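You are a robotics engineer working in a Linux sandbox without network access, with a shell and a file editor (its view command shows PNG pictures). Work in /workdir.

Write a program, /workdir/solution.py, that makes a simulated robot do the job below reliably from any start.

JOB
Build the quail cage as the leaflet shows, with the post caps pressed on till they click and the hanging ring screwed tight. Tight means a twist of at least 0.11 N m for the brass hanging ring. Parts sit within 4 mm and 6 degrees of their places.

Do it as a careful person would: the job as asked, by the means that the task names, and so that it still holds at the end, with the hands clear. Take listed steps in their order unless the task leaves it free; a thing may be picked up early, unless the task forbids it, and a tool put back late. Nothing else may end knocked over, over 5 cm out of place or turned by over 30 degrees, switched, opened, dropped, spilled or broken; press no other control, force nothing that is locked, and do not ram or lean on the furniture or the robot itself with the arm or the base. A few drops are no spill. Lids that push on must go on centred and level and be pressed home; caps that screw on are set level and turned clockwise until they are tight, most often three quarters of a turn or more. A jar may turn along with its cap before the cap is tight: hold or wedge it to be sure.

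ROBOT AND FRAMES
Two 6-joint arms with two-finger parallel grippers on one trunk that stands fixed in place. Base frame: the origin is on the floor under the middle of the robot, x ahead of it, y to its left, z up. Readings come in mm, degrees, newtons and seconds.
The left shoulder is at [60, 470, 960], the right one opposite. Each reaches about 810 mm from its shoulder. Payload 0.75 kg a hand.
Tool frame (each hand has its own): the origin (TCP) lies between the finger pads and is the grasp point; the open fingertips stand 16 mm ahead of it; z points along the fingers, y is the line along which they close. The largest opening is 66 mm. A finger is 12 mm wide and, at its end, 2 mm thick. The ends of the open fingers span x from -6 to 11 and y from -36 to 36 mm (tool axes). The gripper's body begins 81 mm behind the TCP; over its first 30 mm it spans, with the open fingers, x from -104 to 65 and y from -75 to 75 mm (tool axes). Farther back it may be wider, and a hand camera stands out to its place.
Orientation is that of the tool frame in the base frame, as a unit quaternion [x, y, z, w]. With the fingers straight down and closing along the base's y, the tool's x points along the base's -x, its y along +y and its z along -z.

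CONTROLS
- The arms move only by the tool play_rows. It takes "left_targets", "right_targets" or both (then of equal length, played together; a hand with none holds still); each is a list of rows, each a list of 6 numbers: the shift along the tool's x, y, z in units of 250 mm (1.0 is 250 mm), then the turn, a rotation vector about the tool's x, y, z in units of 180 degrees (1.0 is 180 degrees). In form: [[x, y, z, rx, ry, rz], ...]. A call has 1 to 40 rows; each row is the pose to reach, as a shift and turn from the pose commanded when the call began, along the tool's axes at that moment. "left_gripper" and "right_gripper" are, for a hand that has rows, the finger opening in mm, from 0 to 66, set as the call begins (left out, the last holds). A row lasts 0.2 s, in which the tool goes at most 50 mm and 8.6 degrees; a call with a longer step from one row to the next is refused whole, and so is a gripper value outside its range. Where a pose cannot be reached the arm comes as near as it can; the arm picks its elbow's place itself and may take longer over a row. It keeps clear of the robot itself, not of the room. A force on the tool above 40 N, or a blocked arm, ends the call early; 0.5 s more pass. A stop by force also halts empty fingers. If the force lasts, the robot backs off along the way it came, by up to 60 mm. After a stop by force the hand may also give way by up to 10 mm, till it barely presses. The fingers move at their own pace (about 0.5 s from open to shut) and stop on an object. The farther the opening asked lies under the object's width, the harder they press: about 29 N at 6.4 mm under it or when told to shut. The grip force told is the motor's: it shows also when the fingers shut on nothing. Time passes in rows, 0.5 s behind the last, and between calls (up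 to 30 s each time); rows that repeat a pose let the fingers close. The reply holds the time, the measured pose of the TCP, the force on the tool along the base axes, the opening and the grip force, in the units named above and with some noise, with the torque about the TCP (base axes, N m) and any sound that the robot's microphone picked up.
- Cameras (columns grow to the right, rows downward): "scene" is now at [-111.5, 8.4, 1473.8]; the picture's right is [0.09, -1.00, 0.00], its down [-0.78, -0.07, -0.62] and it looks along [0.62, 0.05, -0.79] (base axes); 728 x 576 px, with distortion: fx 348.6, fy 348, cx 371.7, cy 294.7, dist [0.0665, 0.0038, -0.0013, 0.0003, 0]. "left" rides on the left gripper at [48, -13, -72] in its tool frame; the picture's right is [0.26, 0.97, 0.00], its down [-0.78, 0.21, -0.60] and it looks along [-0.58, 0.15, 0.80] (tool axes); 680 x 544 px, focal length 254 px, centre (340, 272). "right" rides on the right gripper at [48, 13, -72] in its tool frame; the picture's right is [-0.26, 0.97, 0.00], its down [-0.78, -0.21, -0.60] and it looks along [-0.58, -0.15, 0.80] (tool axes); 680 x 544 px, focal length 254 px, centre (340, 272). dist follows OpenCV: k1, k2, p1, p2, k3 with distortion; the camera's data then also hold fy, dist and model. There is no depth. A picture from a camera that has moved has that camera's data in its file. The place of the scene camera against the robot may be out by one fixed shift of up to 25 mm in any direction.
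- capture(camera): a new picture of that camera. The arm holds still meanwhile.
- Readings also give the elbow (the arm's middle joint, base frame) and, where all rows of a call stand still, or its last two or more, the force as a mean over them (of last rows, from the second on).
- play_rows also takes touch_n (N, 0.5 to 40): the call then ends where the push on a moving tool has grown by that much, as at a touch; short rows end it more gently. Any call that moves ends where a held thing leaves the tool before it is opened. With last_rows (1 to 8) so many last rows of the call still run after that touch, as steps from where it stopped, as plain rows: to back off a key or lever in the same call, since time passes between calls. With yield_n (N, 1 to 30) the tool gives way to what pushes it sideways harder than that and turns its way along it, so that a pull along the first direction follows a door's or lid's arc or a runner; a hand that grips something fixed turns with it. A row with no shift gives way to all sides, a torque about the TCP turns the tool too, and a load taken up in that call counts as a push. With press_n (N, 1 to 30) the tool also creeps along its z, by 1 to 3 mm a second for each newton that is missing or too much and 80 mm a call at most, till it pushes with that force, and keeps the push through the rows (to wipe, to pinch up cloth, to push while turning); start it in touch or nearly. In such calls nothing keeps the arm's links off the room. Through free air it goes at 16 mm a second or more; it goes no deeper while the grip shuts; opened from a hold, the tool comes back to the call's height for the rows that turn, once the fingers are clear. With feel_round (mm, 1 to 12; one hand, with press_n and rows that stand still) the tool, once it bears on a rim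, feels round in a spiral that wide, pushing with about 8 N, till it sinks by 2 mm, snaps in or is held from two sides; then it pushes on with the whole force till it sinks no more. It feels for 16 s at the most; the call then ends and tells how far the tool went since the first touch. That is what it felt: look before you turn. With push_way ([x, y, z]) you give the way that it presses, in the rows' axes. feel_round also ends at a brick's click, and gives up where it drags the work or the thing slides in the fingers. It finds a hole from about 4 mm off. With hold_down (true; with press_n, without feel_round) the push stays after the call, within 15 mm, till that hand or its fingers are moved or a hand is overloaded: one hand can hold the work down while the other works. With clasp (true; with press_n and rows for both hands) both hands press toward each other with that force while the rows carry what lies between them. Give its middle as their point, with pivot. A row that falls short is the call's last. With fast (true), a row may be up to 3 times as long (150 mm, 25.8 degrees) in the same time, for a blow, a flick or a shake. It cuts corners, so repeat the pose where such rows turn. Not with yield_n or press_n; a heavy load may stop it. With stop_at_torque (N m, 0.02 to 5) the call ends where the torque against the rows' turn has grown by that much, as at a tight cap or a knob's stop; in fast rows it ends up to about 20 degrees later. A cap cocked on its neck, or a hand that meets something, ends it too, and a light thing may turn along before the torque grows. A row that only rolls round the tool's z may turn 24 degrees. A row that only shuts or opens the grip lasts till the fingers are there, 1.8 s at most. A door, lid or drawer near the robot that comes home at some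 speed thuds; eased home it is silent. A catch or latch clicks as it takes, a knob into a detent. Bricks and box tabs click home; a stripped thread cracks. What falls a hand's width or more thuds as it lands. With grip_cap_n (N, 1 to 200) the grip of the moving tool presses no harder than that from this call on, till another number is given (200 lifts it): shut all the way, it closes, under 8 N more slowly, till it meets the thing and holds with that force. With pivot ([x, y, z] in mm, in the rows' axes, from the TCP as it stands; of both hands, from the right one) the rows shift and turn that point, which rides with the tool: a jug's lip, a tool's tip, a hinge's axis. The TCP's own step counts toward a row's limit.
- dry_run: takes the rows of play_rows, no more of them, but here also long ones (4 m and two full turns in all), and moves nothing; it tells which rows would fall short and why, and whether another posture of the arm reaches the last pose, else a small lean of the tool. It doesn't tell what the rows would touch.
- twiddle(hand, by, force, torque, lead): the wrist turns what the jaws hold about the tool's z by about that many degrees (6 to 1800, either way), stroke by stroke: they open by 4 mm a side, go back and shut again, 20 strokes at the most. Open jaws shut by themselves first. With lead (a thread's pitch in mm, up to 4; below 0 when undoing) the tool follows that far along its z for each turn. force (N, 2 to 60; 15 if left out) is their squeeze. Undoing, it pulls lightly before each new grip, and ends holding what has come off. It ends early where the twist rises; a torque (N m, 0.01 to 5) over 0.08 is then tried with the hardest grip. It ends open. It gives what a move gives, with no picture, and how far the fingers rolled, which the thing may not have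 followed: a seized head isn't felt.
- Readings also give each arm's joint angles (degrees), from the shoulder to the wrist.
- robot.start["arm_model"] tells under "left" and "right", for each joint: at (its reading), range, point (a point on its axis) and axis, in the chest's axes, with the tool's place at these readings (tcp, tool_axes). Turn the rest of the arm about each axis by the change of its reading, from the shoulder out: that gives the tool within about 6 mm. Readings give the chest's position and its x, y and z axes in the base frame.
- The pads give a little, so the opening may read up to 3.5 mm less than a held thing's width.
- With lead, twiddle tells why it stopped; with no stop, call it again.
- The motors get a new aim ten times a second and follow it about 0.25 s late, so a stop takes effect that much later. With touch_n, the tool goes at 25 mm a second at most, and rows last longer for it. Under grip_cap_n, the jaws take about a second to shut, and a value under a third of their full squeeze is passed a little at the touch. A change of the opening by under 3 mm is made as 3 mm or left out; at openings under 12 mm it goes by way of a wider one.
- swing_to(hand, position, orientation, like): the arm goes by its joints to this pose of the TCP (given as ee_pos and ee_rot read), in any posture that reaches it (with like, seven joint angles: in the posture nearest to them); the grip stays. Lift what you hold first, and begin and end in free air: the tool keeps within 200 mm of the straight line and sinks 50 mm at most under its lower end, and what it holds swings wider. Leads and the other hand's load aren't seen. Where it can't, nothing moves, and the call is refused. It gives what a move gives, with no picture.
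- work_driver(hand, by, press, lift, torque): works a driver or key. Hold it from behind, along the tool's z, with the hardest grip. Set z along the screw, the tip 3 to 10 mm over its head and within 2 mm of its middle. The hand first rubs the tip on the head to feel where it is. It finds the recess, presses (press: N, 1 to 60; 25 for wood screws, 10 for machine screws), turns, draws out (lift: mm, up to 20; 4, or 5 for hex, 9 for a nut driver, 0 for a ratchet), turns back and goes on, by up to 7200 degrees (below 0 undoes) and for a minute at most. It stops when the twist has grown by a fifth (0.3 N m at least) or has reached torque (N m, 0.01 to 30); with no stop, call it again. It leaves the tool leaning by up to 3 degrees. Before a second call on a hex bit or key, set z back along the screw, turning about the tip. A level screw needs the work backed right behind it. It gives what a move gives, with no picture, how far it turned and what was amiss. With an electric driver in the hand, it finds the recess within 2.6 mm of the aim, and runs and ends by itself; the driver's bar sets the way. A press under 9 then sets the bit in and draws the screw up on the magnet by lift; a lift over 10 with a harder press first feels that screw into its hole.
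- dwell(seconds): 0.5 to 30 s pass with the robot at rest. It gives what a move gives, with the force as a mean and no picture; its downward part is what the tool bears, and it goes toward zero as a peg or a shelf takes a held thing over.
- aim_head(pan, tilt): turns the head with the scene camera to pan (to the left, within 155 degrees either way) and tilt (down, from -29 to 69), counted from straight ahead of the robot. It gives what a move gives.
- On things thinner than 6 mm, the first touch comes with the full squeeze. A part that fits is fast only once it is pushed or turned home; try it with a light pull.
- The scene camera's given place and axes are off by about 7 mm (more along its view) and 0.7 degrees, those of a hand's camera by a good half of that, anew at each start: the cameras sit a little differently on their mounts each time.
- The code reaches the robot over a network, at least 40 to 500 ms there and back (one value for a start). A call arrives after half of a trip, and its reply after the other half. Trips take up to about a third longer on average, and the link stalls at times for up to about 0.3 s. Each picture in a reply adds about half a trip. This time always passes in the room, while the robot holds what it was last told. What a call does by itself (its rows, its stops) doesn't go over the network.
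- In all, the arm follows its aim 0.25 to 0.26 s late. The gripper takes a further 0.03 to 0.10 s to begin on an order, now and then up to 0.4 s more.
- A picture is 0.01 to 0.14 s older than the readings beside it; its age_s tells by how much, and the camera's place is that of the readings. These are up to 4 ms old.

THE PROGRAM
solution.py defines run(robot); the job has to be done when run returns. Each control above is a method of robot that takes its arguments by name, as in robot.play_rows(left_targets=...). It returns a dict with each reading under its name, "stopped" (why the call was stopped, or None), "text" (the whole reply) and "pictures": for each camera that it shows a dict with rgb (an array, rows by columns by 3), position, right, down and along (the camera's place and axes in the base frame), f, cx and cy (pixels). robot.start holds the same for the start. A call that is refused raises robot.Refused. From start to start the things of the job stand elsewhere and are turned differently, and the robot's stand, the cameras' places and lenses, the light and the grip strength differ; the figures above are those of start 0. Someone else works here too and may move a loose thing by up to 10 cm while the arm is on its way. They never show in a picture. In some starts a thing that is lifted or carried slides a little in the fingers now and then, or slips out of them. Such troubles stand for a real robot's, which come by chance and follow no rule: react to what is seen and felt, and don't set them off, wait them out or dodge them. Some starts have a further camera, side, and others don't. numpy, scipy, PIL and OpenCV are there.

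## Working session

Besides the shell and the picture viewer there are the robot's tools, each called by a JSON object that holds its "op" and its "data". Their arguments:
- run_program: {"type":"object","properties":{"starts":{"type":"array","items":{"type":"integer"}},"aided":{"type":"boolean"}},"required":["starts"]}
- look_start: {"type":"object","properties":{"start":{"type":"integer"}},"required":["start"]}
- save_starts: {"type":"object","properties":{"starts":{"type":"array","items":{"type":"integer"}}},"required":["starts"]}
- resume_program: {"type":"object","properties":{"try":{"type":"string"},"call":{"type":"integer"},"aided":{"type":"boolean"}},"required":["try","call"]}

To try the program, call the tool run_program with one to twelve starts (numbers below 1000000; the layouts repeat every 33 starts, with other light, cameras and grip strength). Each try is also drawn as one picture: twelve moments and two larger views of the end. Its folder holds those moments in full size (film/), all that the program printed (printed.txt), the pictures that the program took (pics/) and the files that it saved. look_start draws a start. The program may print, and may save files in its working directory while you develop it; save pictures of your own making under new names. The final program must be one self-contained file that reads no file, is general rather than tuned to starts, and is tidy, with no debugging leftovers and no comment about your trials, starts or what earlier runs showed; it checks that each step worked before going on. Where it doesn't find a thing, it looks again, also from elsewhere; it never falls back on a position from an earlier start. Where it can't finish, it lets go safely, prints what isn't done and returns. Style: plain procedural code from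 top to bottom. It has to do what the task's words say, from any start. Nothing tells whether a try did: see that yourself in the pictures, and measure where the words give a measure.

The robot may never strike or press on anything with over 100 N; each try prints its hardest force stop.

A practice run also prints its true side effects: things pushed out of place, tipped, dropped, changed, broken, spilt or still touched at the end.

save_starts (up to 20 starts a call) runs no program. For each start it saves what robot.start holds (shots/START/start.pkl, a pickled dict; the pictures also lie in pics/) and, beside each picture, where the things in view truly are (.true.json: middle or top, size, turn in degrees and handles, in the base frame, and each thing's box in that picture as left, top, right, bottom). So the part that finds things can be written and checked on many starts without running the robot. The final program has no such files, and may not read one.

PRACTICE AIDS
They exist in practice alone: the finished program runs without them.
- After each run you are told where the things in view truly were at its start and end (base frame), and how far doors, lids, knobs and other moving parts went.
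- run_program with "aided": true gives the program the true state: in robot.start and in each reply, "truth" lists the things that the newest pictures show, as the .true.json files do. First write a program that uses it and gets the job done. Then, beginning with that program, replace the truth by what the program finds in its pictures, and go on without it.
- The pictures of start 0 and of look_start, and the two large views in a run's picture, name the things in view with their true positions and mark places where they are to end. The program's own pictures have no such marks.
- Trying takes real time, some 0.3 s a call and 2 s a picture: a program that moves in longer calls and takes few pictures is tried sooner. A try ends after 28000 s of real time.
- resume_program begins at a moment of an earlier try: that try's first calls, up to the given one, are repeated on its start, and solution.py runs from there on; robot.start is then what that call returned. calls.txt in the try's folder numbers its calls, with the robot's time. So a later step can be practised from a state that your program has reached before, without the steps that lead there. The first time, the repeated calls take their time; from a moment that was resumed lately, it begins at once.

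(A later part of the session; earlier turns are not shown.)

```bash
cd /workdir; cat src/f_find.py src/g_handle.py
```

```text
# ---------------------------------------------------------------- finding things

TABLE_TOP = np.array([[240.0, -600.0], [770.0, 630.0]])  # corners of the part that is searched, in the racks' frame
LYING = {"cap": pose([-15, 0, 9.7], turn([0, 86.2, 0])), "ring": pose([-22, 0, 15.5], turn([0, 105.5, 0])) @ flat(0, 0, 0, 90),
         "post": pose([-75, 0, 11], turn([0, 90, 0])),
         **{name: pose([0, h / 2, 3], turn([90, 0, 0])) for name, h in PANEL_HEIGHT.items()}}
STANDING = {"floor": 360, "roof": 90, "ring": 180, "cap": 0, "dish": 0, "blue": 0, "yellow": 0}  # looks alike after
TINTS = dict(floor="walnut", roof="crimson", dish="sand", blue="blue", yellow="yellow", cap="brass", ring="brass",
             post="ebony", wall="beech", gate="red", door="teal")
CUBE = np.array([corner + z * UP for corner in QUARTERS for z in (-1, 1)])
DRUM = np.vstack([spokes(12) + z * UP for z in (-1, 1)])


def missing(names):
    return [name for name in names if not known(name)]


def breadth(name):
    """The greatest extent of a part."""
    return np.ptp(W.shapes[kind(name)].hull, axis=0).max()


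def covered(pic, C):
    """Mask of the pixels that known things, the fingers or the other arm cover."""
    mask, world = pic.hidden.astype(np.uint8), solids()
    hulls = [middle + ((DRUM if round_ else CUBE) * (half + 2.5)) @ axes.T
             for middle, axes, half, round_ in zip(world.middle, world.axes, world.half, world.round)]
    hulls += [ball[:3] + ball[3] * spokes(8) @ C[:3, :3].T for ball in arm_balls_seen(pic.camera)]
    for hull in hulls:
        if ((hull - C[:3, 3]) @ C[:3, 2]).max() > 10:
            cv2.fillConvexPoly(mask, cv2.convexHull(np.clip(project(pic, C, hull), -9000, 9000).astype(np.int32)), 1)
    return cv2.dilate(mask, np.ones((3, 3), np.uint8)) > 0


def blobs(pic, name):
    """Places on the table where the picture shows the part's colour and no known thing explains it."""
    C, grey = where(pic.eye), np.diff(np.log(np.add(COLOURS["table"], 8)))
    tint = np.diff(np.log(np.maximum(cv2.GaussianBlur(pic.rgb, (0, 0), 0.8), 0) + 8), axis=2) - grey
    wanted = np.diff(np.log(np.add(COLOURS[TINTS[kind(name)]], 8))) - grey
    along = tint @ unit(wanted)
    mask = (along > 0.45 * norm(wanted)) & (along > 0.88 * norm(tint, axis=2)) & (pic.rgb.max(2) > 35)
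    rows, columns = np.nonzero(mask & ~covered(pic, C))
    points = carry(inv(where("racks")), back_project(pic, C, np.c_[columns, rows], TABLE + 15))[:, :2]
    on_table, mask = ((points > TABLE_TOP[0] - 15) & (points < TABLE_TOP[1])).all(1), np.zeros(mask.shape, np.uint8)
    mask[rows[on_table], columns[on_table]] = 1
    _, _, stats, middles = cv2.connectedComponentsWithStats(cv2.morphologyEx(mask, cv2.MORPH_CLOSE, np.ones((3, 3))))
    spots = back_project(pic, C, middles[1:], TABLE + 15)
    sides = np.sqrt(stats[1:, 4]) * ((spots - C[:3, 3]) @ C[:3, 2]) / pic.f
    return [spots[k] for k in np.argsort(-sides)[:6] if sides[k] > 0.17 * breadth(name) and stats[k + 1, 4] > 6]


def shifts_within(reach_x, reach_y, step):
    return np.array([(x, y, 0) for x in np.arange(-reach_x, reach_x + step, step)
                     for y in np.arange(-reach_y, reach_y + step, step)])


def best_shift(pic, C, view, shifts, blur, count):
    """The best score of a view's edges over these shifts in the room, and that shift."""
    view = thinned(view, count)
    scores = edge_scores(pic, view, project(pic, C, view.points + shifts[:, None]), blur).mean(1)
    return scores.max(), shifts[scores.argmax()]


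def scan(pic, name, spot):
    """Tries the part in each way that it can lie near a spot. Returns the best score and pose."""
    C, size, balls = where(pic.eye), breadth(name), arm_balls_seen(pic.camera)
    scale = (spot - C[:3, 3]) @ C[:3, 2] / pic.f
    if size / scale < 19:
        return 0, None
    blur = 1 if size / scale < 45 else 2 if size / scale < 130 else 4
    step, best = max(1.6 * blur * scale, size / 40), (0, None)
    rests = [(LYING[kind(name)], 360)] if kind(name) in LYING else []
    rests += [(pose(FLOOR * (name == "floor") * UP), STANDING[kind(name)])] if kind(name) in STANDING else []
    shifts = shifts_within(0.2 * size + 8, 0.2 * size + 8, step)
    for rest, period in rests:
        for yaw in np.arange(0, period + 1e-3, np.degrees(2 * step / size)):
            put(name, None, flat(*spot[:2], TABLE, yaw) @ rest, np.zeros(6))
            view = visible_edges(pic, C, name, where(name), solids(), balls)
            if len(view.u) >= 16:
                score, shift = best_shift(pic, C, view, shifts, blur, 80)
                best = max(best, (score, pose(shift) @ where(name)), key=lambda guess: guess[0])
    W.bodies[name].present = False
    return best


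def discover(pic, names):
    """Looks for the missing ones of these parts in a picture. Returns the coloured spots that remain unexplained."""
    spots, guesses = [], []
    for name in {kind(name): name for name in missing(names)}.values():
        for spot in blobs(pic, name):
            spots.append(spot)
            guesses.append((*scan(pic, name, spot), kind(name)))
    for score, M, sort in sorted(guesses, key=lambda guess: -guess[0]):
        wanted = [name for name in missing(names) if kind(name) == sort]
        if score > 0.4 and wanted and gaps(solids(), middle_ball(wanted[0], M))[0] > 0:
            far = 40 if pic.camera == "scene" else 5
            put(wanted[0], None, M, [far, far, 0.2, 0.1, 0.1, 5])
            W.bodies[wanted[0]].present = found(fit(pic, wanted[0], 0.55), 0.55)
    return spots


def middle_ball(name, M):
    points = W.shapes[kind(name)].hull
    return np.array([[*carry(M, (points.min(0) + points.max(0)) / 2), 2]])


def find_racks(pic):
    """Finds the racks, with the posts and panels on them, in a picture of the scene camera."""
    put("racks", None, flat(25, 40, TABLE), np.zeros(6))
    put("leaflet", "racks", pose([700, -32, 0], turn([0, 17, 0])), np.zeros(6))
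    for name, slot in zip(POSTS + PANELS, POST_SLOTS + PANEL_SLOTS):
        put(name, "racks", slot, [0.4, 0.4, 0.1, 0.8, 0.8, 1.2] if name in POSTS else [0.6, 1.2, 0.1, 0.1, 1, 0.4])
    C, names = where(pic.eye), ["racks"] + POSTS + PANELS
    for shifts, blur in ((shifts_within(120, 220, 7), 2), (shifts_within(14, 14, 2), 1)):
        score, shift = best_shift(pic, C, joint_view(pic, C, names), shifts, blur, 300)
        put("racks", None, pose(shift) @ where("racks"), [40, 40, 0.1, 0, 0, 0.1])
    return score > 0.25 and found(fit(pic, "racks", 0.4), 0.4)


def cells_seen(pic, C, cells):
    u, near = project(pic, C, cells), norm(cells - C[:3, 3], axis=1) < 430
    k = np.clip(u, 0, pic.size - 1).astype(int)
    return near & inside(pic, u, 25) & ((cells - C[:3, 3]) @ C[:3, 2] > 60) & ~covered(pic, C)[k[:, 1], k[:, 0]]


def go_over(hands, cells, weight):
    """Takes one of these hands to where its camera sees most of the weighted cells, and returns that hand."""
    world, options = solids(), []
    for hand in hands:
        arm, other, now = W.arm[hand], other_balls(hand), angles(hand)
        chance = weight * (norm(cells - SHOULDER[hand], axis=1) < 800) + 1e-9
        for cell in W.dice.choice(cells, 10, p=chance / chance.sum()):
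            for q in viewpoints(hand, cell, world, other, (220, 390), (45, 88), 3):
                worth = weight[cells_seen(arm.lens, forward(hand, q) @ arm.mount, cells)].sum()
                options.append((worth / (1 + np.abs(q - now).sum() / 600 + 0.5 * strain(q)), hand, q))
    for _, hand, q in sorted(options, key=lambda option: -option[0])[:8]:
        path = route(hand, q, 66)
        if path is not None:
            drive(hand, path, opening=66)
            return hand
    raise Trouble("no way to a view of the table")


def hunt(names, hints=(), first=()):
    """Looks over the table until these parts are found, first near the hints and first with the hands first."""
    cells = carry(where("racks"), shifts_within(*np.ptp(TABLE_TOP, axis=0) / 2, 16) + [*TABLE_TOP.mean(0), 12])
    cells = cells[gaps(solids(), np.c_[cells, np.full(len(cells), 5)]) > 0]
    fresh, liked, hints = np.ones(len(cells)), np.ones(len(cells)), list(hints)
    for count in range(len(first) + 12):
        if not missing(names) and count >= len(first):
            return
        for hint in hints:
            liked = np.maximum(liked, 40 * np.exp(-0.5 * (norm((cells - hint)[:, :2], axis=1) / 30) ** 2))
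        free = [hand for hand in HANDS if not W.arm[hand].held]
        hand = go_over(first[count:count + 1] or free, cells, fresh * liked)
        parts = [name for name in PARTS if known(name) and family_line(name)[-1] not in HANDS]
        shares, pic = look([hand], parts), W.pics[0]
        hints = []
        if unsure(hand) < 8:
            for name in set(names) & set(parts) - set(POSTS + PANELS):
                W.bodies[name].present = shares[name] is None or shares[name] > 0.25
            hints = discover(pic, names)
            fresh[cells_seen(pic, where(pic.eye), cells)] *= 0.08
    if missing(names):
        raise Trouble("not found: " + ", ".join(missing(names)))


# ---------------------------------------------------------------- planning grasps

ROUND = range(0, 360, 15)
PAD_X, BACK = 2.7, 45.0  # the middle of the pads in the tool's frame; the length of the straight approach


def grasps_at(points, yaws, tilts, best_tilt, width, depth=9.0, rolls=(0, 180), cost=0.0):
    """Grasps: tool poses in a part's frame, with their costs. The pads meet the points depth ahead of the TCP."""
    return [SimpleNamespace(pose=pose(point - R @ [PAD_X, 0, depth], R), point=point, width=width,
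                            wide=min(width + 18, 66), ajar=min(width + 13, 66),
                            cost=cost + abs(tilt - best_tilt) / 60 + abs(point[0]) / 80)
            for point in np.array(points, float) for yaw in yaws for tilt in tilts
            for R in [pointing(yaw, tilt, roll) for roll in rolls]]


def make_grasps():
    grasps = {name: grasps_at([(0, 0, 24)], ROUND, (0, 12, 24, 36, 48), 0, 2 * r) for name, r in CUP_RADIUS.items()}
    grasps["post"] = grasps_at([(0, 0, POST_TOP - 22)], range(0, 360, 90), range(20, 100, 10), 35, 22, 6)
    for name, h in PANEL_HEIGHT.items():
        grasps[name] = grasps_at([(x, 0, h - 6) for x in range(-48, 49, 16)], (0, 180), range(0, 70, 10), 0, 6, 11)
    grasps["roof"] = grasps_at([(0, 0, 62)], ROUND, (0, 10, 20, 30, 40, 50), 0, 25)
    grasps["cap"] = (grasps_at([(0, 0, 12)], ROUND, range(0, 141, 8), 48, 20.5, 11)
                     + grasps_at([(0, 0, 15.5)], ROUND, [90], 90, 31.5, 10, (90, 270), 1.5))
    grasps["ring"] = (grasps_at([(0, 0, EYE_MIDDLE)], (90, 270), range(54, 141, 6), 64, 2 * (EYE + WIRE), 12)
                      + grasps_at([(0, 0, 7)], (90, 270), range(60, 141, 10), 105, 2 * BARREL[0], 10, cost=0.3)
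                      + grasps_at([(0, 0, 9)], (0, 180), (0,), 0, 2 * BARREL[0], 10))
    return grasps


def awkwardness(hand, tool, rise, on_tool, world, open_world=None):
    """The cost of working at a tool pose, coming along the fingers and leaving upward or the reverse."""
    poses = [tool, lifted(tool, rise), tool @ pose([0, 0, -BACK]), tool @ pose([0, 0, -15]), lifted(tool, rise / 2)]
    postures, gap = [], 25.0
    for M in poses:
        postures.append(reach(hand, M))
        if postures[-1] is None or np.abs(postures[-1] - postures[0]).max() > 75:
            return np.inf
    for k, q in enumerate(postures):
        gap = min(gap, room(hand, q, on_tool, world if k in (1, 4) or open_world is None else open_world))
        if gap < 1.0:
            return np.inf
    return max(map(strain, postures)) + max(1 - gap / 10, 0)


def seat_for(hand, grasp, job, world, memory):
    """The cheapest seat for a part held in this grasp: cost, the seat's number, and the height to let go at."""
    on_tool, options = hand_balls(hand, grasp.ajar), []
    for k, seat in enumerate(job.seats()):
        tool = seat @ grasp.pose
        key = hand, grasp.ajar, np.rint(tool * [20, 20, 20, 0.5]).astype(int).tobytes()
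        if key not in memory:
            memory[key] = np.inf, 0
            for drop in job.drops if reach(hand, lifted(tool, job.hover)) is not None else ():
                cost = awkwardness(hand, lifted(tool, drop), job.hover - drop, on_tool, world)
                if cost < np.inf:
                    memory[key] = cost + drop / 20, drop
                    break
        options.append((memory[key][0], k, memory[key][1]))
    return min(options, default=(np.inf, 0, 0))


def ways_to_take(job, M):
    """The hands and grasps, cheapest first, that may take a part lying at the pose M, judged by reach alone."""
    options = []
    for grasp in filter(job.suits, W.grasps[kind(job.name)]):
        tool = M @ grasp.pose
        if abs(tool[2, 1]) < 0.4 and tool[2, 2] < 0.02:
            cost, postures = grasp.cost + 3 * abs(tool[2, 1]), [(hand, reach(hand, tool)) for hand in HANDS]
            options += [(cost + strain(q), cost, hand, grasp) for hand, q in postures if q is not None]
    return sorted(options, key=lambda option: option[0])


def rise_of(name):
    """How far a part is lifted straight up to come free."""
    return 45 if name in PANELS else 35


def plan(job):
    """The best hand and grasp for taking a part to one of the job's seats, or None."""
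    name, best, memory = job.name, None, {}
    M, world, open_world = where(name), solids(without=name), solids()
    for least, cost, hand, grasp in ways_to_take(job, M):
        if best and least > best.cost - 0.15:
            break
        cost += awkwardness(hand, M @ grasp.pose, rise_of(name), hand_balls(hand, grasp.wide), world,
                            world if name in CAPS + ["ring"] else open_world)
        if cost < (best.cost if best else np.inf):
            placing, seat, drop = seat_for(hand, grasp, job, world, memory)
            if cost + placing < (best.cost if best else np.inf):
                best = SimpleNamespace(cost=cost + placing, hand=hand, grasp=grasp, seat=seat, drop=drop)
    return best


# ---------------------------------------------------------------- taking and setting down

TIPS = [(PAD_X, 0, 12)]
SLIP = np.array([0.8, 0.1, 0.8, 0.2, 1.0, 0.2])  # how a part may shift in the fingers between two looks
NUDGE = np.array([1.0, 1.0, 0.1, 0.1, 0.1, 1.5])  # and how on the table


def landmarks():
    return [name for name in ["floor", *W.placed] if known(name) and name in POSTS + ["floor", "roof"]]


def holder(name):
    return next((hand for hand in HANDS if W.arm[hand].held == name), None)


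def spot(name, cameras, spread, others=()):
    """Looks at a part, and further round if it is not where it was. Tells whether it was seen."""
    loosen(name, spread)
    shares = look(cameras, list(dict.fromkeys([*landmarks(), *others, name])))
    if others and not any(found(shares[other]) for other in others):
        loosen("floor", NUDGE * [3, 3, 0, 0, 0, 1])
        shares = refit(list(shares))
    for factor in (3, 8):
        if not found(shares[name]):
            loosen(name, factor * spread)
            shares = refit([name])
    return found(shares[name])


def lose(name):
    """Forgets where a part is, and looks for it in the last pictures."""
    W.hints, W.bodies[name].present = [where(name)[:3, 3]], False
    for pic in W.pics:
        W.hints += discover(pic, [name])


def take(name, hand, grasp):
    """Closes the fingers, which stand open before the part, on it."""
    arm = W.arm[hand]
    for distance in (BACK, 22):
        if distance < BACK:
            slide(hand, where(name) @ grasp.pose @ pose([0, 0, -distance]))
        if not spot(name, [hand], NUDGE):
            lose(name)
            raise Trouble(f"the {name} is not where it was")
    tool = where(name) @ grasp.pose
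    settle(hand, tool @ pose([0, 0, -16]), TIPS, 1.5, 2)
    slide(hand, tool, 0.2)
    settle(hand, tool, TIPS, 0.9, 3)
    set_fingers(hand, 0)
    if not grasp.width - 5 < arm.opening < grasp.width + 3:
        raise Trouble(f"the fingers missed the {name}")
    local = inv(where(hand)) @ where(name)
    point, across = carry(local, grasp.point), local[:3, :3] @ grasp.pose[:3, 1]
    R = turn(np.degrees(cross(across, np.array([0, 1.0, 0])))) @ local[:3, :3]
    arm.held, arm.grasp = name, grasp
    put(name, hand, pose(point * [1, 0, 1] - R @ grasp.point, R), [1, 0.4, 1, 1, 1.5, 1])


def post_observer(hand, job, grasp, number, drop):
    """Takes the other hand to where it will see the part go in."""
    seat = job.seats()[number]
    poses = [lifted(seat, job.entry + 7), lifted(seat, job.hover), lifted(seat, drop), where(job.name)]
    busy = [arm_balls(hand, backward(hand, M @ grasp.pose), hand_balls(hand, grasp.ajar)) for M in poses]
    keys = carry(lifted(seat, job.entry), job.keys)
    subjects = {mate: keys[[norm(keys - where(mate)[:3, 3], axis=1).argmin()]] for mate in job.mates}
    watch(OTHER[hand], {**subjects, job.name: keys}, busy, {job.name: poses[0]})


def fetch(job, choice):
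    name, hand, grasp = job.name, choice.hand, choice.grasp
    travel(hand, reach(hand, where(name) @ grasp.pose @ pose([0, 0, -BACK])), grasp.wide)
    if job.mates:
        post_observer(hand, job, grasp, choice.seat, choice.drop)
    take(name, hand, grasp)
    slide(hand, lifted(where(hand), rise_of(name)), 0.2, free=False)


def tool_for(hand, seat):
    """The tool pose that has the held part at the seat."""
    return seat @ inv(where(W.arm[hand].held)) @ where(hand)


def height_over(name, seat):
    return where(name)[2, 3] - seat[2, 3]


def lower(hand, job, seat, end):
    """Lowers the held part in steps to the height end over its seat. Returns the height at which it came to rest."""
    name = job.name
    heights = [job.entry + 2.5, job.entry, job.entry - 2.5, job.entry - 5.5, job.entry - 10]
    heights = [h for h in heights if h > end + 2] + list(np.arange(end + 2, job.entry - 14, 30)[::-1]) + [end - 0.5]
    for height in heights:
        if height < job.entry - 6:
            seat = pose((where(name) - seat)[:3, 3] * [0.7, 0.7, 0]) @ seat
        slide(hand, tool_for(hand, lifted(seat, height)), 0.2, free=height > job.entry + 2)
        if height_over(name, seat) > height + 2.5:
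            break
    return height_over(name, seat)


def set_down(hand, job):
    """Carries the held part to a seat and lowers it in. Returns the seat's number."""
    name, arm, cameras = job.name, W.arm[hand], [hand, OTHER[hand]] if job.mates else [hand]
    spot(name, [hand], SLIP)
    held = SimpleNamespace(pose=inv(where(name)) @ where(hand), ajar=arm.grasp.ajar)
    cost, number, drop = min(seat_for(hand, grasp, job, solids(without=name), {}) for grasp in (held, arm.grasp))
    goal = reach(hand, tool_for(hand, lifted(job.seats()[number], job.hover)))
    if cost == np.inf or goal is None:
        raise Trouble(f"the {name} cannot be brought to its place")
    travel(hand, goal)
    spot(name, cameras, SLIP, job.mates)
    for _ in range(4):
        if job.mates:
            slide(hand, tool_for(hand, lifted(job.seats()[number], job.entry + 7)))
            spot(name, cameras, SLIP / 2, job.mates)
        seat, keys = job.seats()[number], carry(inv(where(hand)) @ where(name), job.keys)
        settle(hand, tool_for(hand, lifted(seat, job.entry + 5)), keys, 0.8 if job.mates else 2, 4)
        if job.fasten(hand, seat) if job.fasten else lower(hand, job, seat, drop) < drop + 2.5:
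            return number
        slide(hand, tool_for(hand, lifted(seat, job.entry + 12)), 0.2, free=False)
        loosen("floor", NUDGE / 2)
    raise Trouble(f"the {name} does not go into its place")


def let_go(hand, parent, M, spread):
    """Opens the fingers and draws them back; the part is then taken to lie at the pose M."""
    arm, name = W.arm[hand], W.arm[hand].held
    set_fingers(hand, arm.grasp.ajar)
    arm.held = None
    put(name, parent, inv(where(parent)) @ M, spread)
    slide(hand, where(hand) @ pose([0, 0, -BACK]), free=arm.anchored)
    if not arm.anchored:
        anchor(hand)


def bring(job, choice):
    """Takes a part, sets it down on one of the job's seats and checks that it stays there."""
    name = job.name
    if not holder(name):
        fetch(job, choice)
    hand = holder(name)
    number = set_down(hand, job)
    let_go(hand, job.base, job.seats()[number], job.play)
    loosen("floor", NUDGE / 2)
    if not spot(name, [hand, OTHER[hand]] if job.mates else [hand], np.multiply(job.play, 0.5), job.mates):
        lose(name)
        raise Trouble(f"the {name} did not stay in its place")
    if job.mates and norm(carry(where(name), job.keys) - carry(job.seats()[number], job.keys), axis=1).max() > 4:
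        raise Trouble(f"the {name} is not fully in its place")


def deliver(name, stages):
    """Does the first of the jobs that stages() gives. The later ones lay the part so that earlier ones can be done."""
    allowed = 9
    for _ in range(4):
        hunt([name], W.hints)
        for rank, job in enumerate(stages()[:allowed]):
            choice = None if holder(name) else plan(job)
            if choice or holder(name) and job.suits(W.arm[holder(name)].grasp) and rank == W.rank:
                break
        else:
            break
        W.rank = allowed = rank
        bring(job, choice)
        if rank == 0:
            return
    raise Trouble(f"no grasp brings the {name} to its place")
```

```bash
cd /workdir; cat src/h_job.py src/z_run.py
```

```text
# ---------------------------------------------------------------- making room

def new_job(name, seats, entry, base="floor", mates=(), keys=((0, 0, 0),), hover=None, drops=(0,),
            play=(0.5, 0.5, 1, 0.5, 0.5, 1), suits=bool, fasten=None):
    """A part and where it is to go. seats() gives the poses that will do; entry is the height over the seat at
    which it meets its mates, with its points keys; it is carried in at the height hover and may be let go at the
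    heights drops; play is how much it may then lie off its seat on the body base. suits(grasp) sifts the grasps,
    and fasten(hand, seat) puts it on where lowering alone does not."""
    return SimpleNamespace(name=name, seats=seats, entry=entry, base=base, mates=list(mates), keys=np.array(keys, float),
                           hover=hover or entry + 18, drops=drops, play=play, suits=suits, fasten=fasten)


def spun(M, yaws):
    return [M @ flat(0, 0, 0, yaw) for yaw in yaws]


def building_place():
    """Where both arms reach round the cage: between the racks, at the front edge of the table. The gate goes in
    with the left arm, so on the right half of the table the cage is turned with its front towards that arm."""
    racks, yaw = where("racks"), yaw_of(where("floor"))
    y = np.clip(90.0, racks[1, 3] - 35, racks[1, 3] + 60)
    yaws = [yaw + wrap(square - yaw) for square in ((180, 270) if y < 70 else (0, 90, 180, 270))]
    return flat(racks[0, 3] + 338, y, TABLE + FLOOR, min(yaws, key=lambda square: abs(square - yaw)))


def floor_way():
    """Poses of the floor from where it lies to the building place. It is turned in the middle of the lane."""
    floor, racks = where("floor"), where("racks")
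    stops, twist = [floor, W.site], abs(wrap(yaw_of(W.site) - yaw_of(floor)))
    if twist > 8:
        x = np.clip(floor[0, 3] - 60, racks[0, 3] + 385, racks[0, 3] + 470)
        square = yaw_of(floor) - wrap(yaw_of(floor) - yaw_of(W.site), 90)
        stops[1:1] = [flat(x, racks[1, 3] + 10, TABLE + FLOOR, square)] if floor[0, 3] > racks[0, 3] + 470 else []
        stops[-1:-1] = [flat(min(x, racks[0, 3] + 400), racks[1, 3] + 10, TABLE + FLOOR, yaw_of(W.site))]
    way = [floor]
    for a, b in zip(stops, stops[1:]):
        count = int(norm((b - a)[:3, 3]) / 22 + abs(wrap(yaw_of(b) - yaw_of(a))) / 7) + 1
        way += [between(a, b, k / count) for k in range(1, count + 1)]
    return way


def off_the_floor(point, poses):
    """Least distance of a point from the floor at these poses."""
    return min(norm(np.maximum(np.abs(carry(inv(M), point)[:2]) - 105, 0)) for M in poses)


def free_spots(name, hand, near, wanted):
    """A few wanted places on the table with room for the hand, the nearest to the point near first."""
    world = solids(without=name)
    spots = carry(where("racks"), [(x, y, 0) for x in range(280, 600, 20) for y in range(-560, 590, 20)])
    spots[:, 2] = TABLE
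    inward = unit((SHOULDER[hand] - spots) * [1, 1, 0])
    for height, radius, lean in ((30, 55, 0), (110, 70, 0), (170, 85, 0), (100, 70, 85))[:3 if name in WELLS else 4]:
        balls = np.c_[spots + height * UP + lean * inward, np.full(len(spots), radius)]
        clear = gaps(world, balls) >= min(height - radius, 0) - 0.01
        spots, inward = spots[clear], inward[clear]
    chosen = []
    for place in sorted(filter(wanted, spots), key=lambda place: norm(place - near)):
        if len(chosen) < 5 and all(norm(place - other) > 45 for other in chosen):
            chosen.append(place)
    return chosen


def distance_from(hand, point):
    return norm((point - SHOULDER[hand])[:2])


def own_side(hand, point, least=90):
    """Whether a point lies beside the cage on the side of this hand."""
    return SENSE[hand] * (W.site[1, 3] - point[1]) > 105 + least and distance_from(hand, point) < 620


def lay_job(name, hand, near, wanted, standing=False):
    """Lays a small part on a free spot, caps and ring with their heads towards the hand's shoulder."""
    seats = []
    for place in free_spots(name, hand, near, wanted):
        if standing or name in WELLS:
            seats += spun(pose(place), ROUND)
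        else:
            yaw = np.degrees(np.arctan2(*(SHOULDER[hand] - place)[1::-1]))
            rests = spun(LYING[kind(name)], (0, 180) if name == "ring" else ROUND)
            level = max(rests, key=lambda rest: rest[2, :2] @ where(name)[2, :2] if name == "ring" or
                        abs(where(name)[2, 2]) < 0.7 else 0)
            seats += [flat(*place, yaw + more) @ level for more in (0, -15, 15, -30, 30)]
    return new_job(name, lambda: seats, 0.0, base=None, hover=35, play=(2, 2, 0.2, 0.2, 0.2, 5))


def side_job(name, hand, standing=False):
    """Lays a small part on the hand's side, out of the way of the floor."""
    way, least = floor_way(), 240 if name in WELLS else 380
    return lay_job(name, hand, where(name)[:3, 3] * [0.5, 1, 1] + [150, 0, 0], standing=standing, wanted=lambda place: (
        own_side(hand, place, 45 if name in WELLS else 90) and least < distance_from(hand, place) < 570
        and off_the_floor(place, way) > 50))


def middle_job(name, hand):
    """Lays a small part where the hand can take it over from the other one."""
    return lay_job(name, hand, np.array([300, 0, TABLE]), lambda place: distance_from(hand, place) < 650)


def nearer_hand(name):
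    return min(HANDS, key=lambda hand: distance_from(hand, where(name)[:3, 3]))


def in_the_way(name):
    point = middle_ball(name, where(name))[0, :3]
    return (off_the_floor(point, floor_way()[1:]) < min(off_the_floor(point, [where("floor")]) - 3, breadth(name) / 2 + 14)
            or off_the_floor(point, [W.site]) < (50 if name in WELLS else 75))


def clear_away(name, hand=None):
    """Takes a small part out of the floor's way, or to the side of a given hand."""
    hunt([name], W.hints)
    if holder(name) or in_the_way(name) or hand and not own_side(hand, where(name)[:3, 3], 50):
        hands = [hand] if hand else sorted(HANDS, key=lambda side: side != nearer_hand(name))

        def stages():
            jobs = [side_job(name, side) for side in hands]
            seats = [seat for job in jobs for seat in job.seats()]
            jobs[0].seats = lambda: seats
            return [jobs[0], middle_job(name, hands[0])]

        deliver(name, stages)


def pinch_floor(way):
    """The hand and grasp on the wood between two wells that take the floor farthest along its way."""
    world, options, wells = solids(without="floor"), [], np.array(list(WELLS.values()))
    for a, b in zip(wells, np.roll(wells, 1, axis=0)):
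        across, width = unit((b - a) * [1, 1, 0]), norm((b - a)[:2]) - a[2] - b[2]
        point, yaw = a * [1, 1, 0] + across * (a[2] + width / 2) - 9 * UP, np.degrees(np.arctan2(*across[1::-1]))
        for grasp in grasps_at([point], (yaw - 90, yaw + 90), range(0, 50, 8), 0, width, 16):
            for hand in HANDS:
                costs, on_tool = [], hand_balls(hand, grasp.wide)
                for M in way:
                    cost = awkwardness(hand, M @ grasp.pose, 10, on_tool, world)
                    if cost == np.inf:
                        break
                    costs.append(cost)
                if len(costs) > 1:
                    options.append((grasp.cost + max(costs) - 4 * len(costs) / len(way), hand, grasp))
    if not options:
        raise Trouble("no grasp moves the floor")
    return min(options, key=lambda option: option[0])[1:]


def floor_is_placed():
    return norm((where("floor") - W.site)[:2, 3]) < 7 and abs(wrap(yaw_of(where("floor")) - yaw_of(W.site))) < 4


def pull_floor(hand, grasp):
    """Draws the pinched floor along its way in short legs, as long as the pinch and the reach allow."""
    world, on_tool = solids(without="floor"), hand_balls(hand, grasp.wide)
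    for _ in range(12):
        hold = inv(where("floor")) @ where(hand)
        slip = yaw_of(hold @ inv(grasp.pose))
        if floor_is_placed() or abs(slip) > 12:
            return
        hold = pose([*hold[:2, 3], grasp.pose[2, 3] - 1.5], turn([0, 0, slip]) @ grasp.pose[:3, :3])
        tools = [M @ hold for M in floor_way()[1:4]]
        costs = [awkwardness(hand, tool, 10, on_tool, world) for tool in tools] + [np.inf]
        tools = tools[:costs.index(np.inf)]
        if not tools:
            return
        drive(hand, [backward(hand, tool) for tool in tools], 0.25, free=False)
        moved = where(hand) @ inv(hold)
        put("floor", None, flat(*moved[:2, 3], TABLE + FLOOR, yaw_of(moved)), [2, 2, 0.2, 0, 0, 3])
        if not spot("floor", [hand], NUDGE * [1, 1, 0, 0, 0, 1.5]):
            return


def draw_floor():
    """Pinches the wood between two wells and draws the floor to the building place."""
    for _ in range(7):
        hunt(["floor"], W.hints)
        if floor_is_placed():
            return
        hand, grasp = pinch_floor(floor_way())
        travel(hand, reach(hand, where("floor") @ grasp.pose @ pose([0, 0, -BACK])), grasp.wide)
        if spot("floor", [hand], NUDGE):
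            settle(hand, where("floor") @ grasp.pose @ pose([0, 0, -16]), TIPS, 1.5, 3)
            slide(hand, where("floor") @ grasp.pose, 0.2)
            set_fingers(hand, 0)
            if abs(W.arm[hand].opening - grasp.width) < 7:
                pull_floor(hand, grasp)
            set_fingers(hand, grasp.ajar)
            slide(hand, where(hand) @ pose([0, 0, -BACK]))
        if not spot("floor", [hand], 2 * NUDGE):
            lose("floor")
    raise Trouble("the floor does not come to the building place")


# ---------------------------------------------------------------- the steps of the leaflet

def cup_job(name):
    x, y, _ = WELLS[name]
    return new_job(name, lambda: spun(where("floor") @ pose([x, y, -WELL_DEPTH]), ROUND), WELL_DEPTH,
                   mates=["floor"], hover=WELL_DEPTH + 36)


def post_job(name, corner):
    return new_job(name, lambda: spun(where("floor") @ pose(CORNER * QUARTERS[corner]), range(0, 360, 90)), TENON,
                   mates=["floor"], keys=[(0, 0, -TENON)], hover=TENON + 32, play=(0.3, 0.3, 1, 1, 1, 1.5))


def panel_job(name, corners, rest=0.0):
    posts = [W.post_at[corner] for corner in corners]

    def seats():
        a, b = (carry(where(post), [0, 0, POST_TOP]) for post in posts)
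        yaw = np.degrees(np.arctan2(*(b - a)[1::-1]))
        return spun(flat(*(a + b)[:2] / 2, where("floor")[2, 3] + rest, yaw), (0, 180))

    return new_job(name, seats, POST_TOP - rest, mates=posts, keys=[(-78, 0, 0), (78, 0, 0)],
                   hover=PEG_TOP - rest + 12, drops=range(0, 70, 8), play=(0.7, 0.7, 2, 0.7, 0.3, 0.5))


def roof_job():
    posts = [W.post_at[corner] for corner in range(4)]

    def seats():
        floor = where("floor")
        pegs = carry(inv(floor), [carry(where(post), [0, 0, PEG_TOP]) for post in posts])
        twist = np.degrees(np.mean([cross(corner, peg)[2] for corner, peg in zip(QUARTERS, pegs)]) / (2 * CORNER))
        return spun(floor @ flat(*pegs.mean(0)[:2], POST_TOP, twist), range(0, 360, 90))

    return new_job("roof", seats, PEG_TOP - POST_TOP, mates=posts, keys=CORNER * np.array(QUARTERS),
                   play=(0.7, 0.7, 1, 0.3, 0.3, 0.4))


def place(job):
    deliver(job.name, lambda: [job])
    W.placed.append(job.name)


def corner_point(corner):
    return carry(where("floor"), CORNER * QUARTERS[corner])


def place_post():
    """Puts the nearest post into the free socket that is hardest to reach."""
    name = next(post for post in POSTS if post not in W.placed)
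    free = [corner for corner in range(4) if corner not in W.post_at]
    corner = max(free, key=lambda k: distance_from("right", corner_point(k)))
    place(post_job(name, corner))
    W.post_at[corner] = name


SIDES = {"left": (1, 2), "back": (0, 1), "right": (3, 0), "front": (2, 3)}


def place_wall(side):
    """Slides a wall in. The wall that is farthest off in its rack is kept for the side that suits it best."""
    walls = [name for name in PANELS[2:] if name not in W.placed]
    if len(walls) > 1 and not any(map(holder, walls)):
        sides = list(SIDES)[list(SIDES).index(side):3]
        plans = [plan(panel_job(walls[-1], SIDES[other])) for other in sides]
        if np.argmin([choice.cost if choice else np.inf for choice in plans]) == 0:
            walls.reverse()
    place(panel_job(max(walls, key=lambda wall: holder(wall) is not None), SIDES[side]))


# ---------------------------------------------------------------- the whole job

def begin(robot):
    start = robot.start
    W.robot, W.x, W.P, W.bodies, W.arm = robot, np.zeros(0), np.zeros((0, 0)), {}, {}
    W.placed, W.post_at, W.hints, W.pics, W.rank = [], {}, [], [], 0
    W.shapes, W.grasps, W.dice = make_shapes(), make_grasps(), np.random.default_rng(0)
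    W.gain = {camera: np.ones(3) for camera in HANDS + ("scene",)}
    put("trunk", None, np.eye(4), np.zeros(6))
    put("scene eye", None, camera_pose(start["pictures"]["scene"]), [14, 14, 14, 0.7, 0.7, 0.7])
    for hand in HANDS:
        q = joints_read(hand, start)
        mount = inv(forward(hand, q)) @ camera_pose(start["pictures"][hand])
        W.arm[hand] = SimpleNamespace(
            q=q, aim=q, way=np.zeros(6, int), lag=LAG.copy(), local_lag=0 * LAG, anchored=False, held=None, grasp=None,
            opening=start[hand + "_opening"], mount=mount, lens=lens_of(hand, start["pictures"][hand]),
            offset=new_block(JOINT_OFFSET), flex=new_block(JOINT_FLEX), play=new_block(JOINT_PLAY))
        put(hand + " eye", hand, mount, [4.5, 4.5, 5.5, 0.35, 0.35, 0.35])
    for hand in HANDS:
        fit(develop(hand, start["pictures"][hand]), hand)
        W.arm[hand].lens.hidden = finger_mask(W.arm[hand].lens)


def survey():
    """Finds all parts, and with them the errors of the arms."""
    for hand in HANDS:
        anchor(hand)
        rise = line(hand, where(hand), lifted(where(hand), 1040 - where(hand)[2, 3]))
        if rise and where(hand)[2, 3] < 1020:
            drive(hand, rise)
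        park(hand)
    pic = develop("scene", capture("scene"))
    if not find_racks(pic):
        raise Trouble("the racks are not found")
    for name in ("roof", "floor"):
        discover(pic, [name])
    hunt(PARTS, [place for name in ("cap", "dish", "blue") for place in blobs(pic, name)], first=HANDS * 3)
    W.site = building_place()


def make_room():
    """Clears the floor's way. Each arm gets a cap, and the ring goes to the arm that can stand over the roof."""
    hands = {"ring": min(HANDS, key=lambda hand: distance_from(hand, W.site[:3, 3]))}
    for hand in HANDS:
        hands[min((cap for cap in CAPS if cap not in hands), key=lambda cap: distance_from(hand, where(cap)[:3, 3]))] = hand
    for name in sorted(SMALL, key=lambda name: (name in hands, name not in WELLS)):
        attempt(clear_away, name, hands.get(name))


def recover():
    """Frees the hands after a step that did not work."""
    for hand in HANDS:
        arm = W.arm[hand]
        if arm.held and arm.opening < arm.grasp.width - 5:
            name, arm.held = arm.held, None
            W.hints, W.bodies[name].present = [where(name)[:3, 3]], False
            W.bodies[name].parent = None
        if not arm.held and arm.opening < 60:
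            set_fingers(hand, min(arm.opening + 14, 66))
        if room(hand, angles(hand), tool_balls(hand), solids(without=hand)) < 12:
            slide(hand, lifted(where(hand), 25) if arm.held else where(hand) @ pose([0, 0, -30]), free=False)
        if not arm.anchored:
            anchor(hand)


def attempt(step, *arguments):
    """Does a step, with up to three more tries."""
    for _ in range(3):
        try:
            return step(*arguments)
        except Trouble as trouble:
            print("Trying again:", trouble)
            recover()
    return step(*arguments)


def build():
    for name in WELLS:
        if name not in W.placed:
            attempt(place, cup_job(name))
    for _ in range(4 - len(W.post_at)):
        attempt(place_post)
    for side in list(SIDES)[sum(name in W.placed for name in PANELS):3]:
        attempt(place_wall, side)
    for job in (panel_job("gate", SIDES["front"]), panel_job("door", SIDES["front"], PANEL_HEIGHT["gate"]), roof_job()):
        if job.name not in W.placed:
            attempt(place, job)
```

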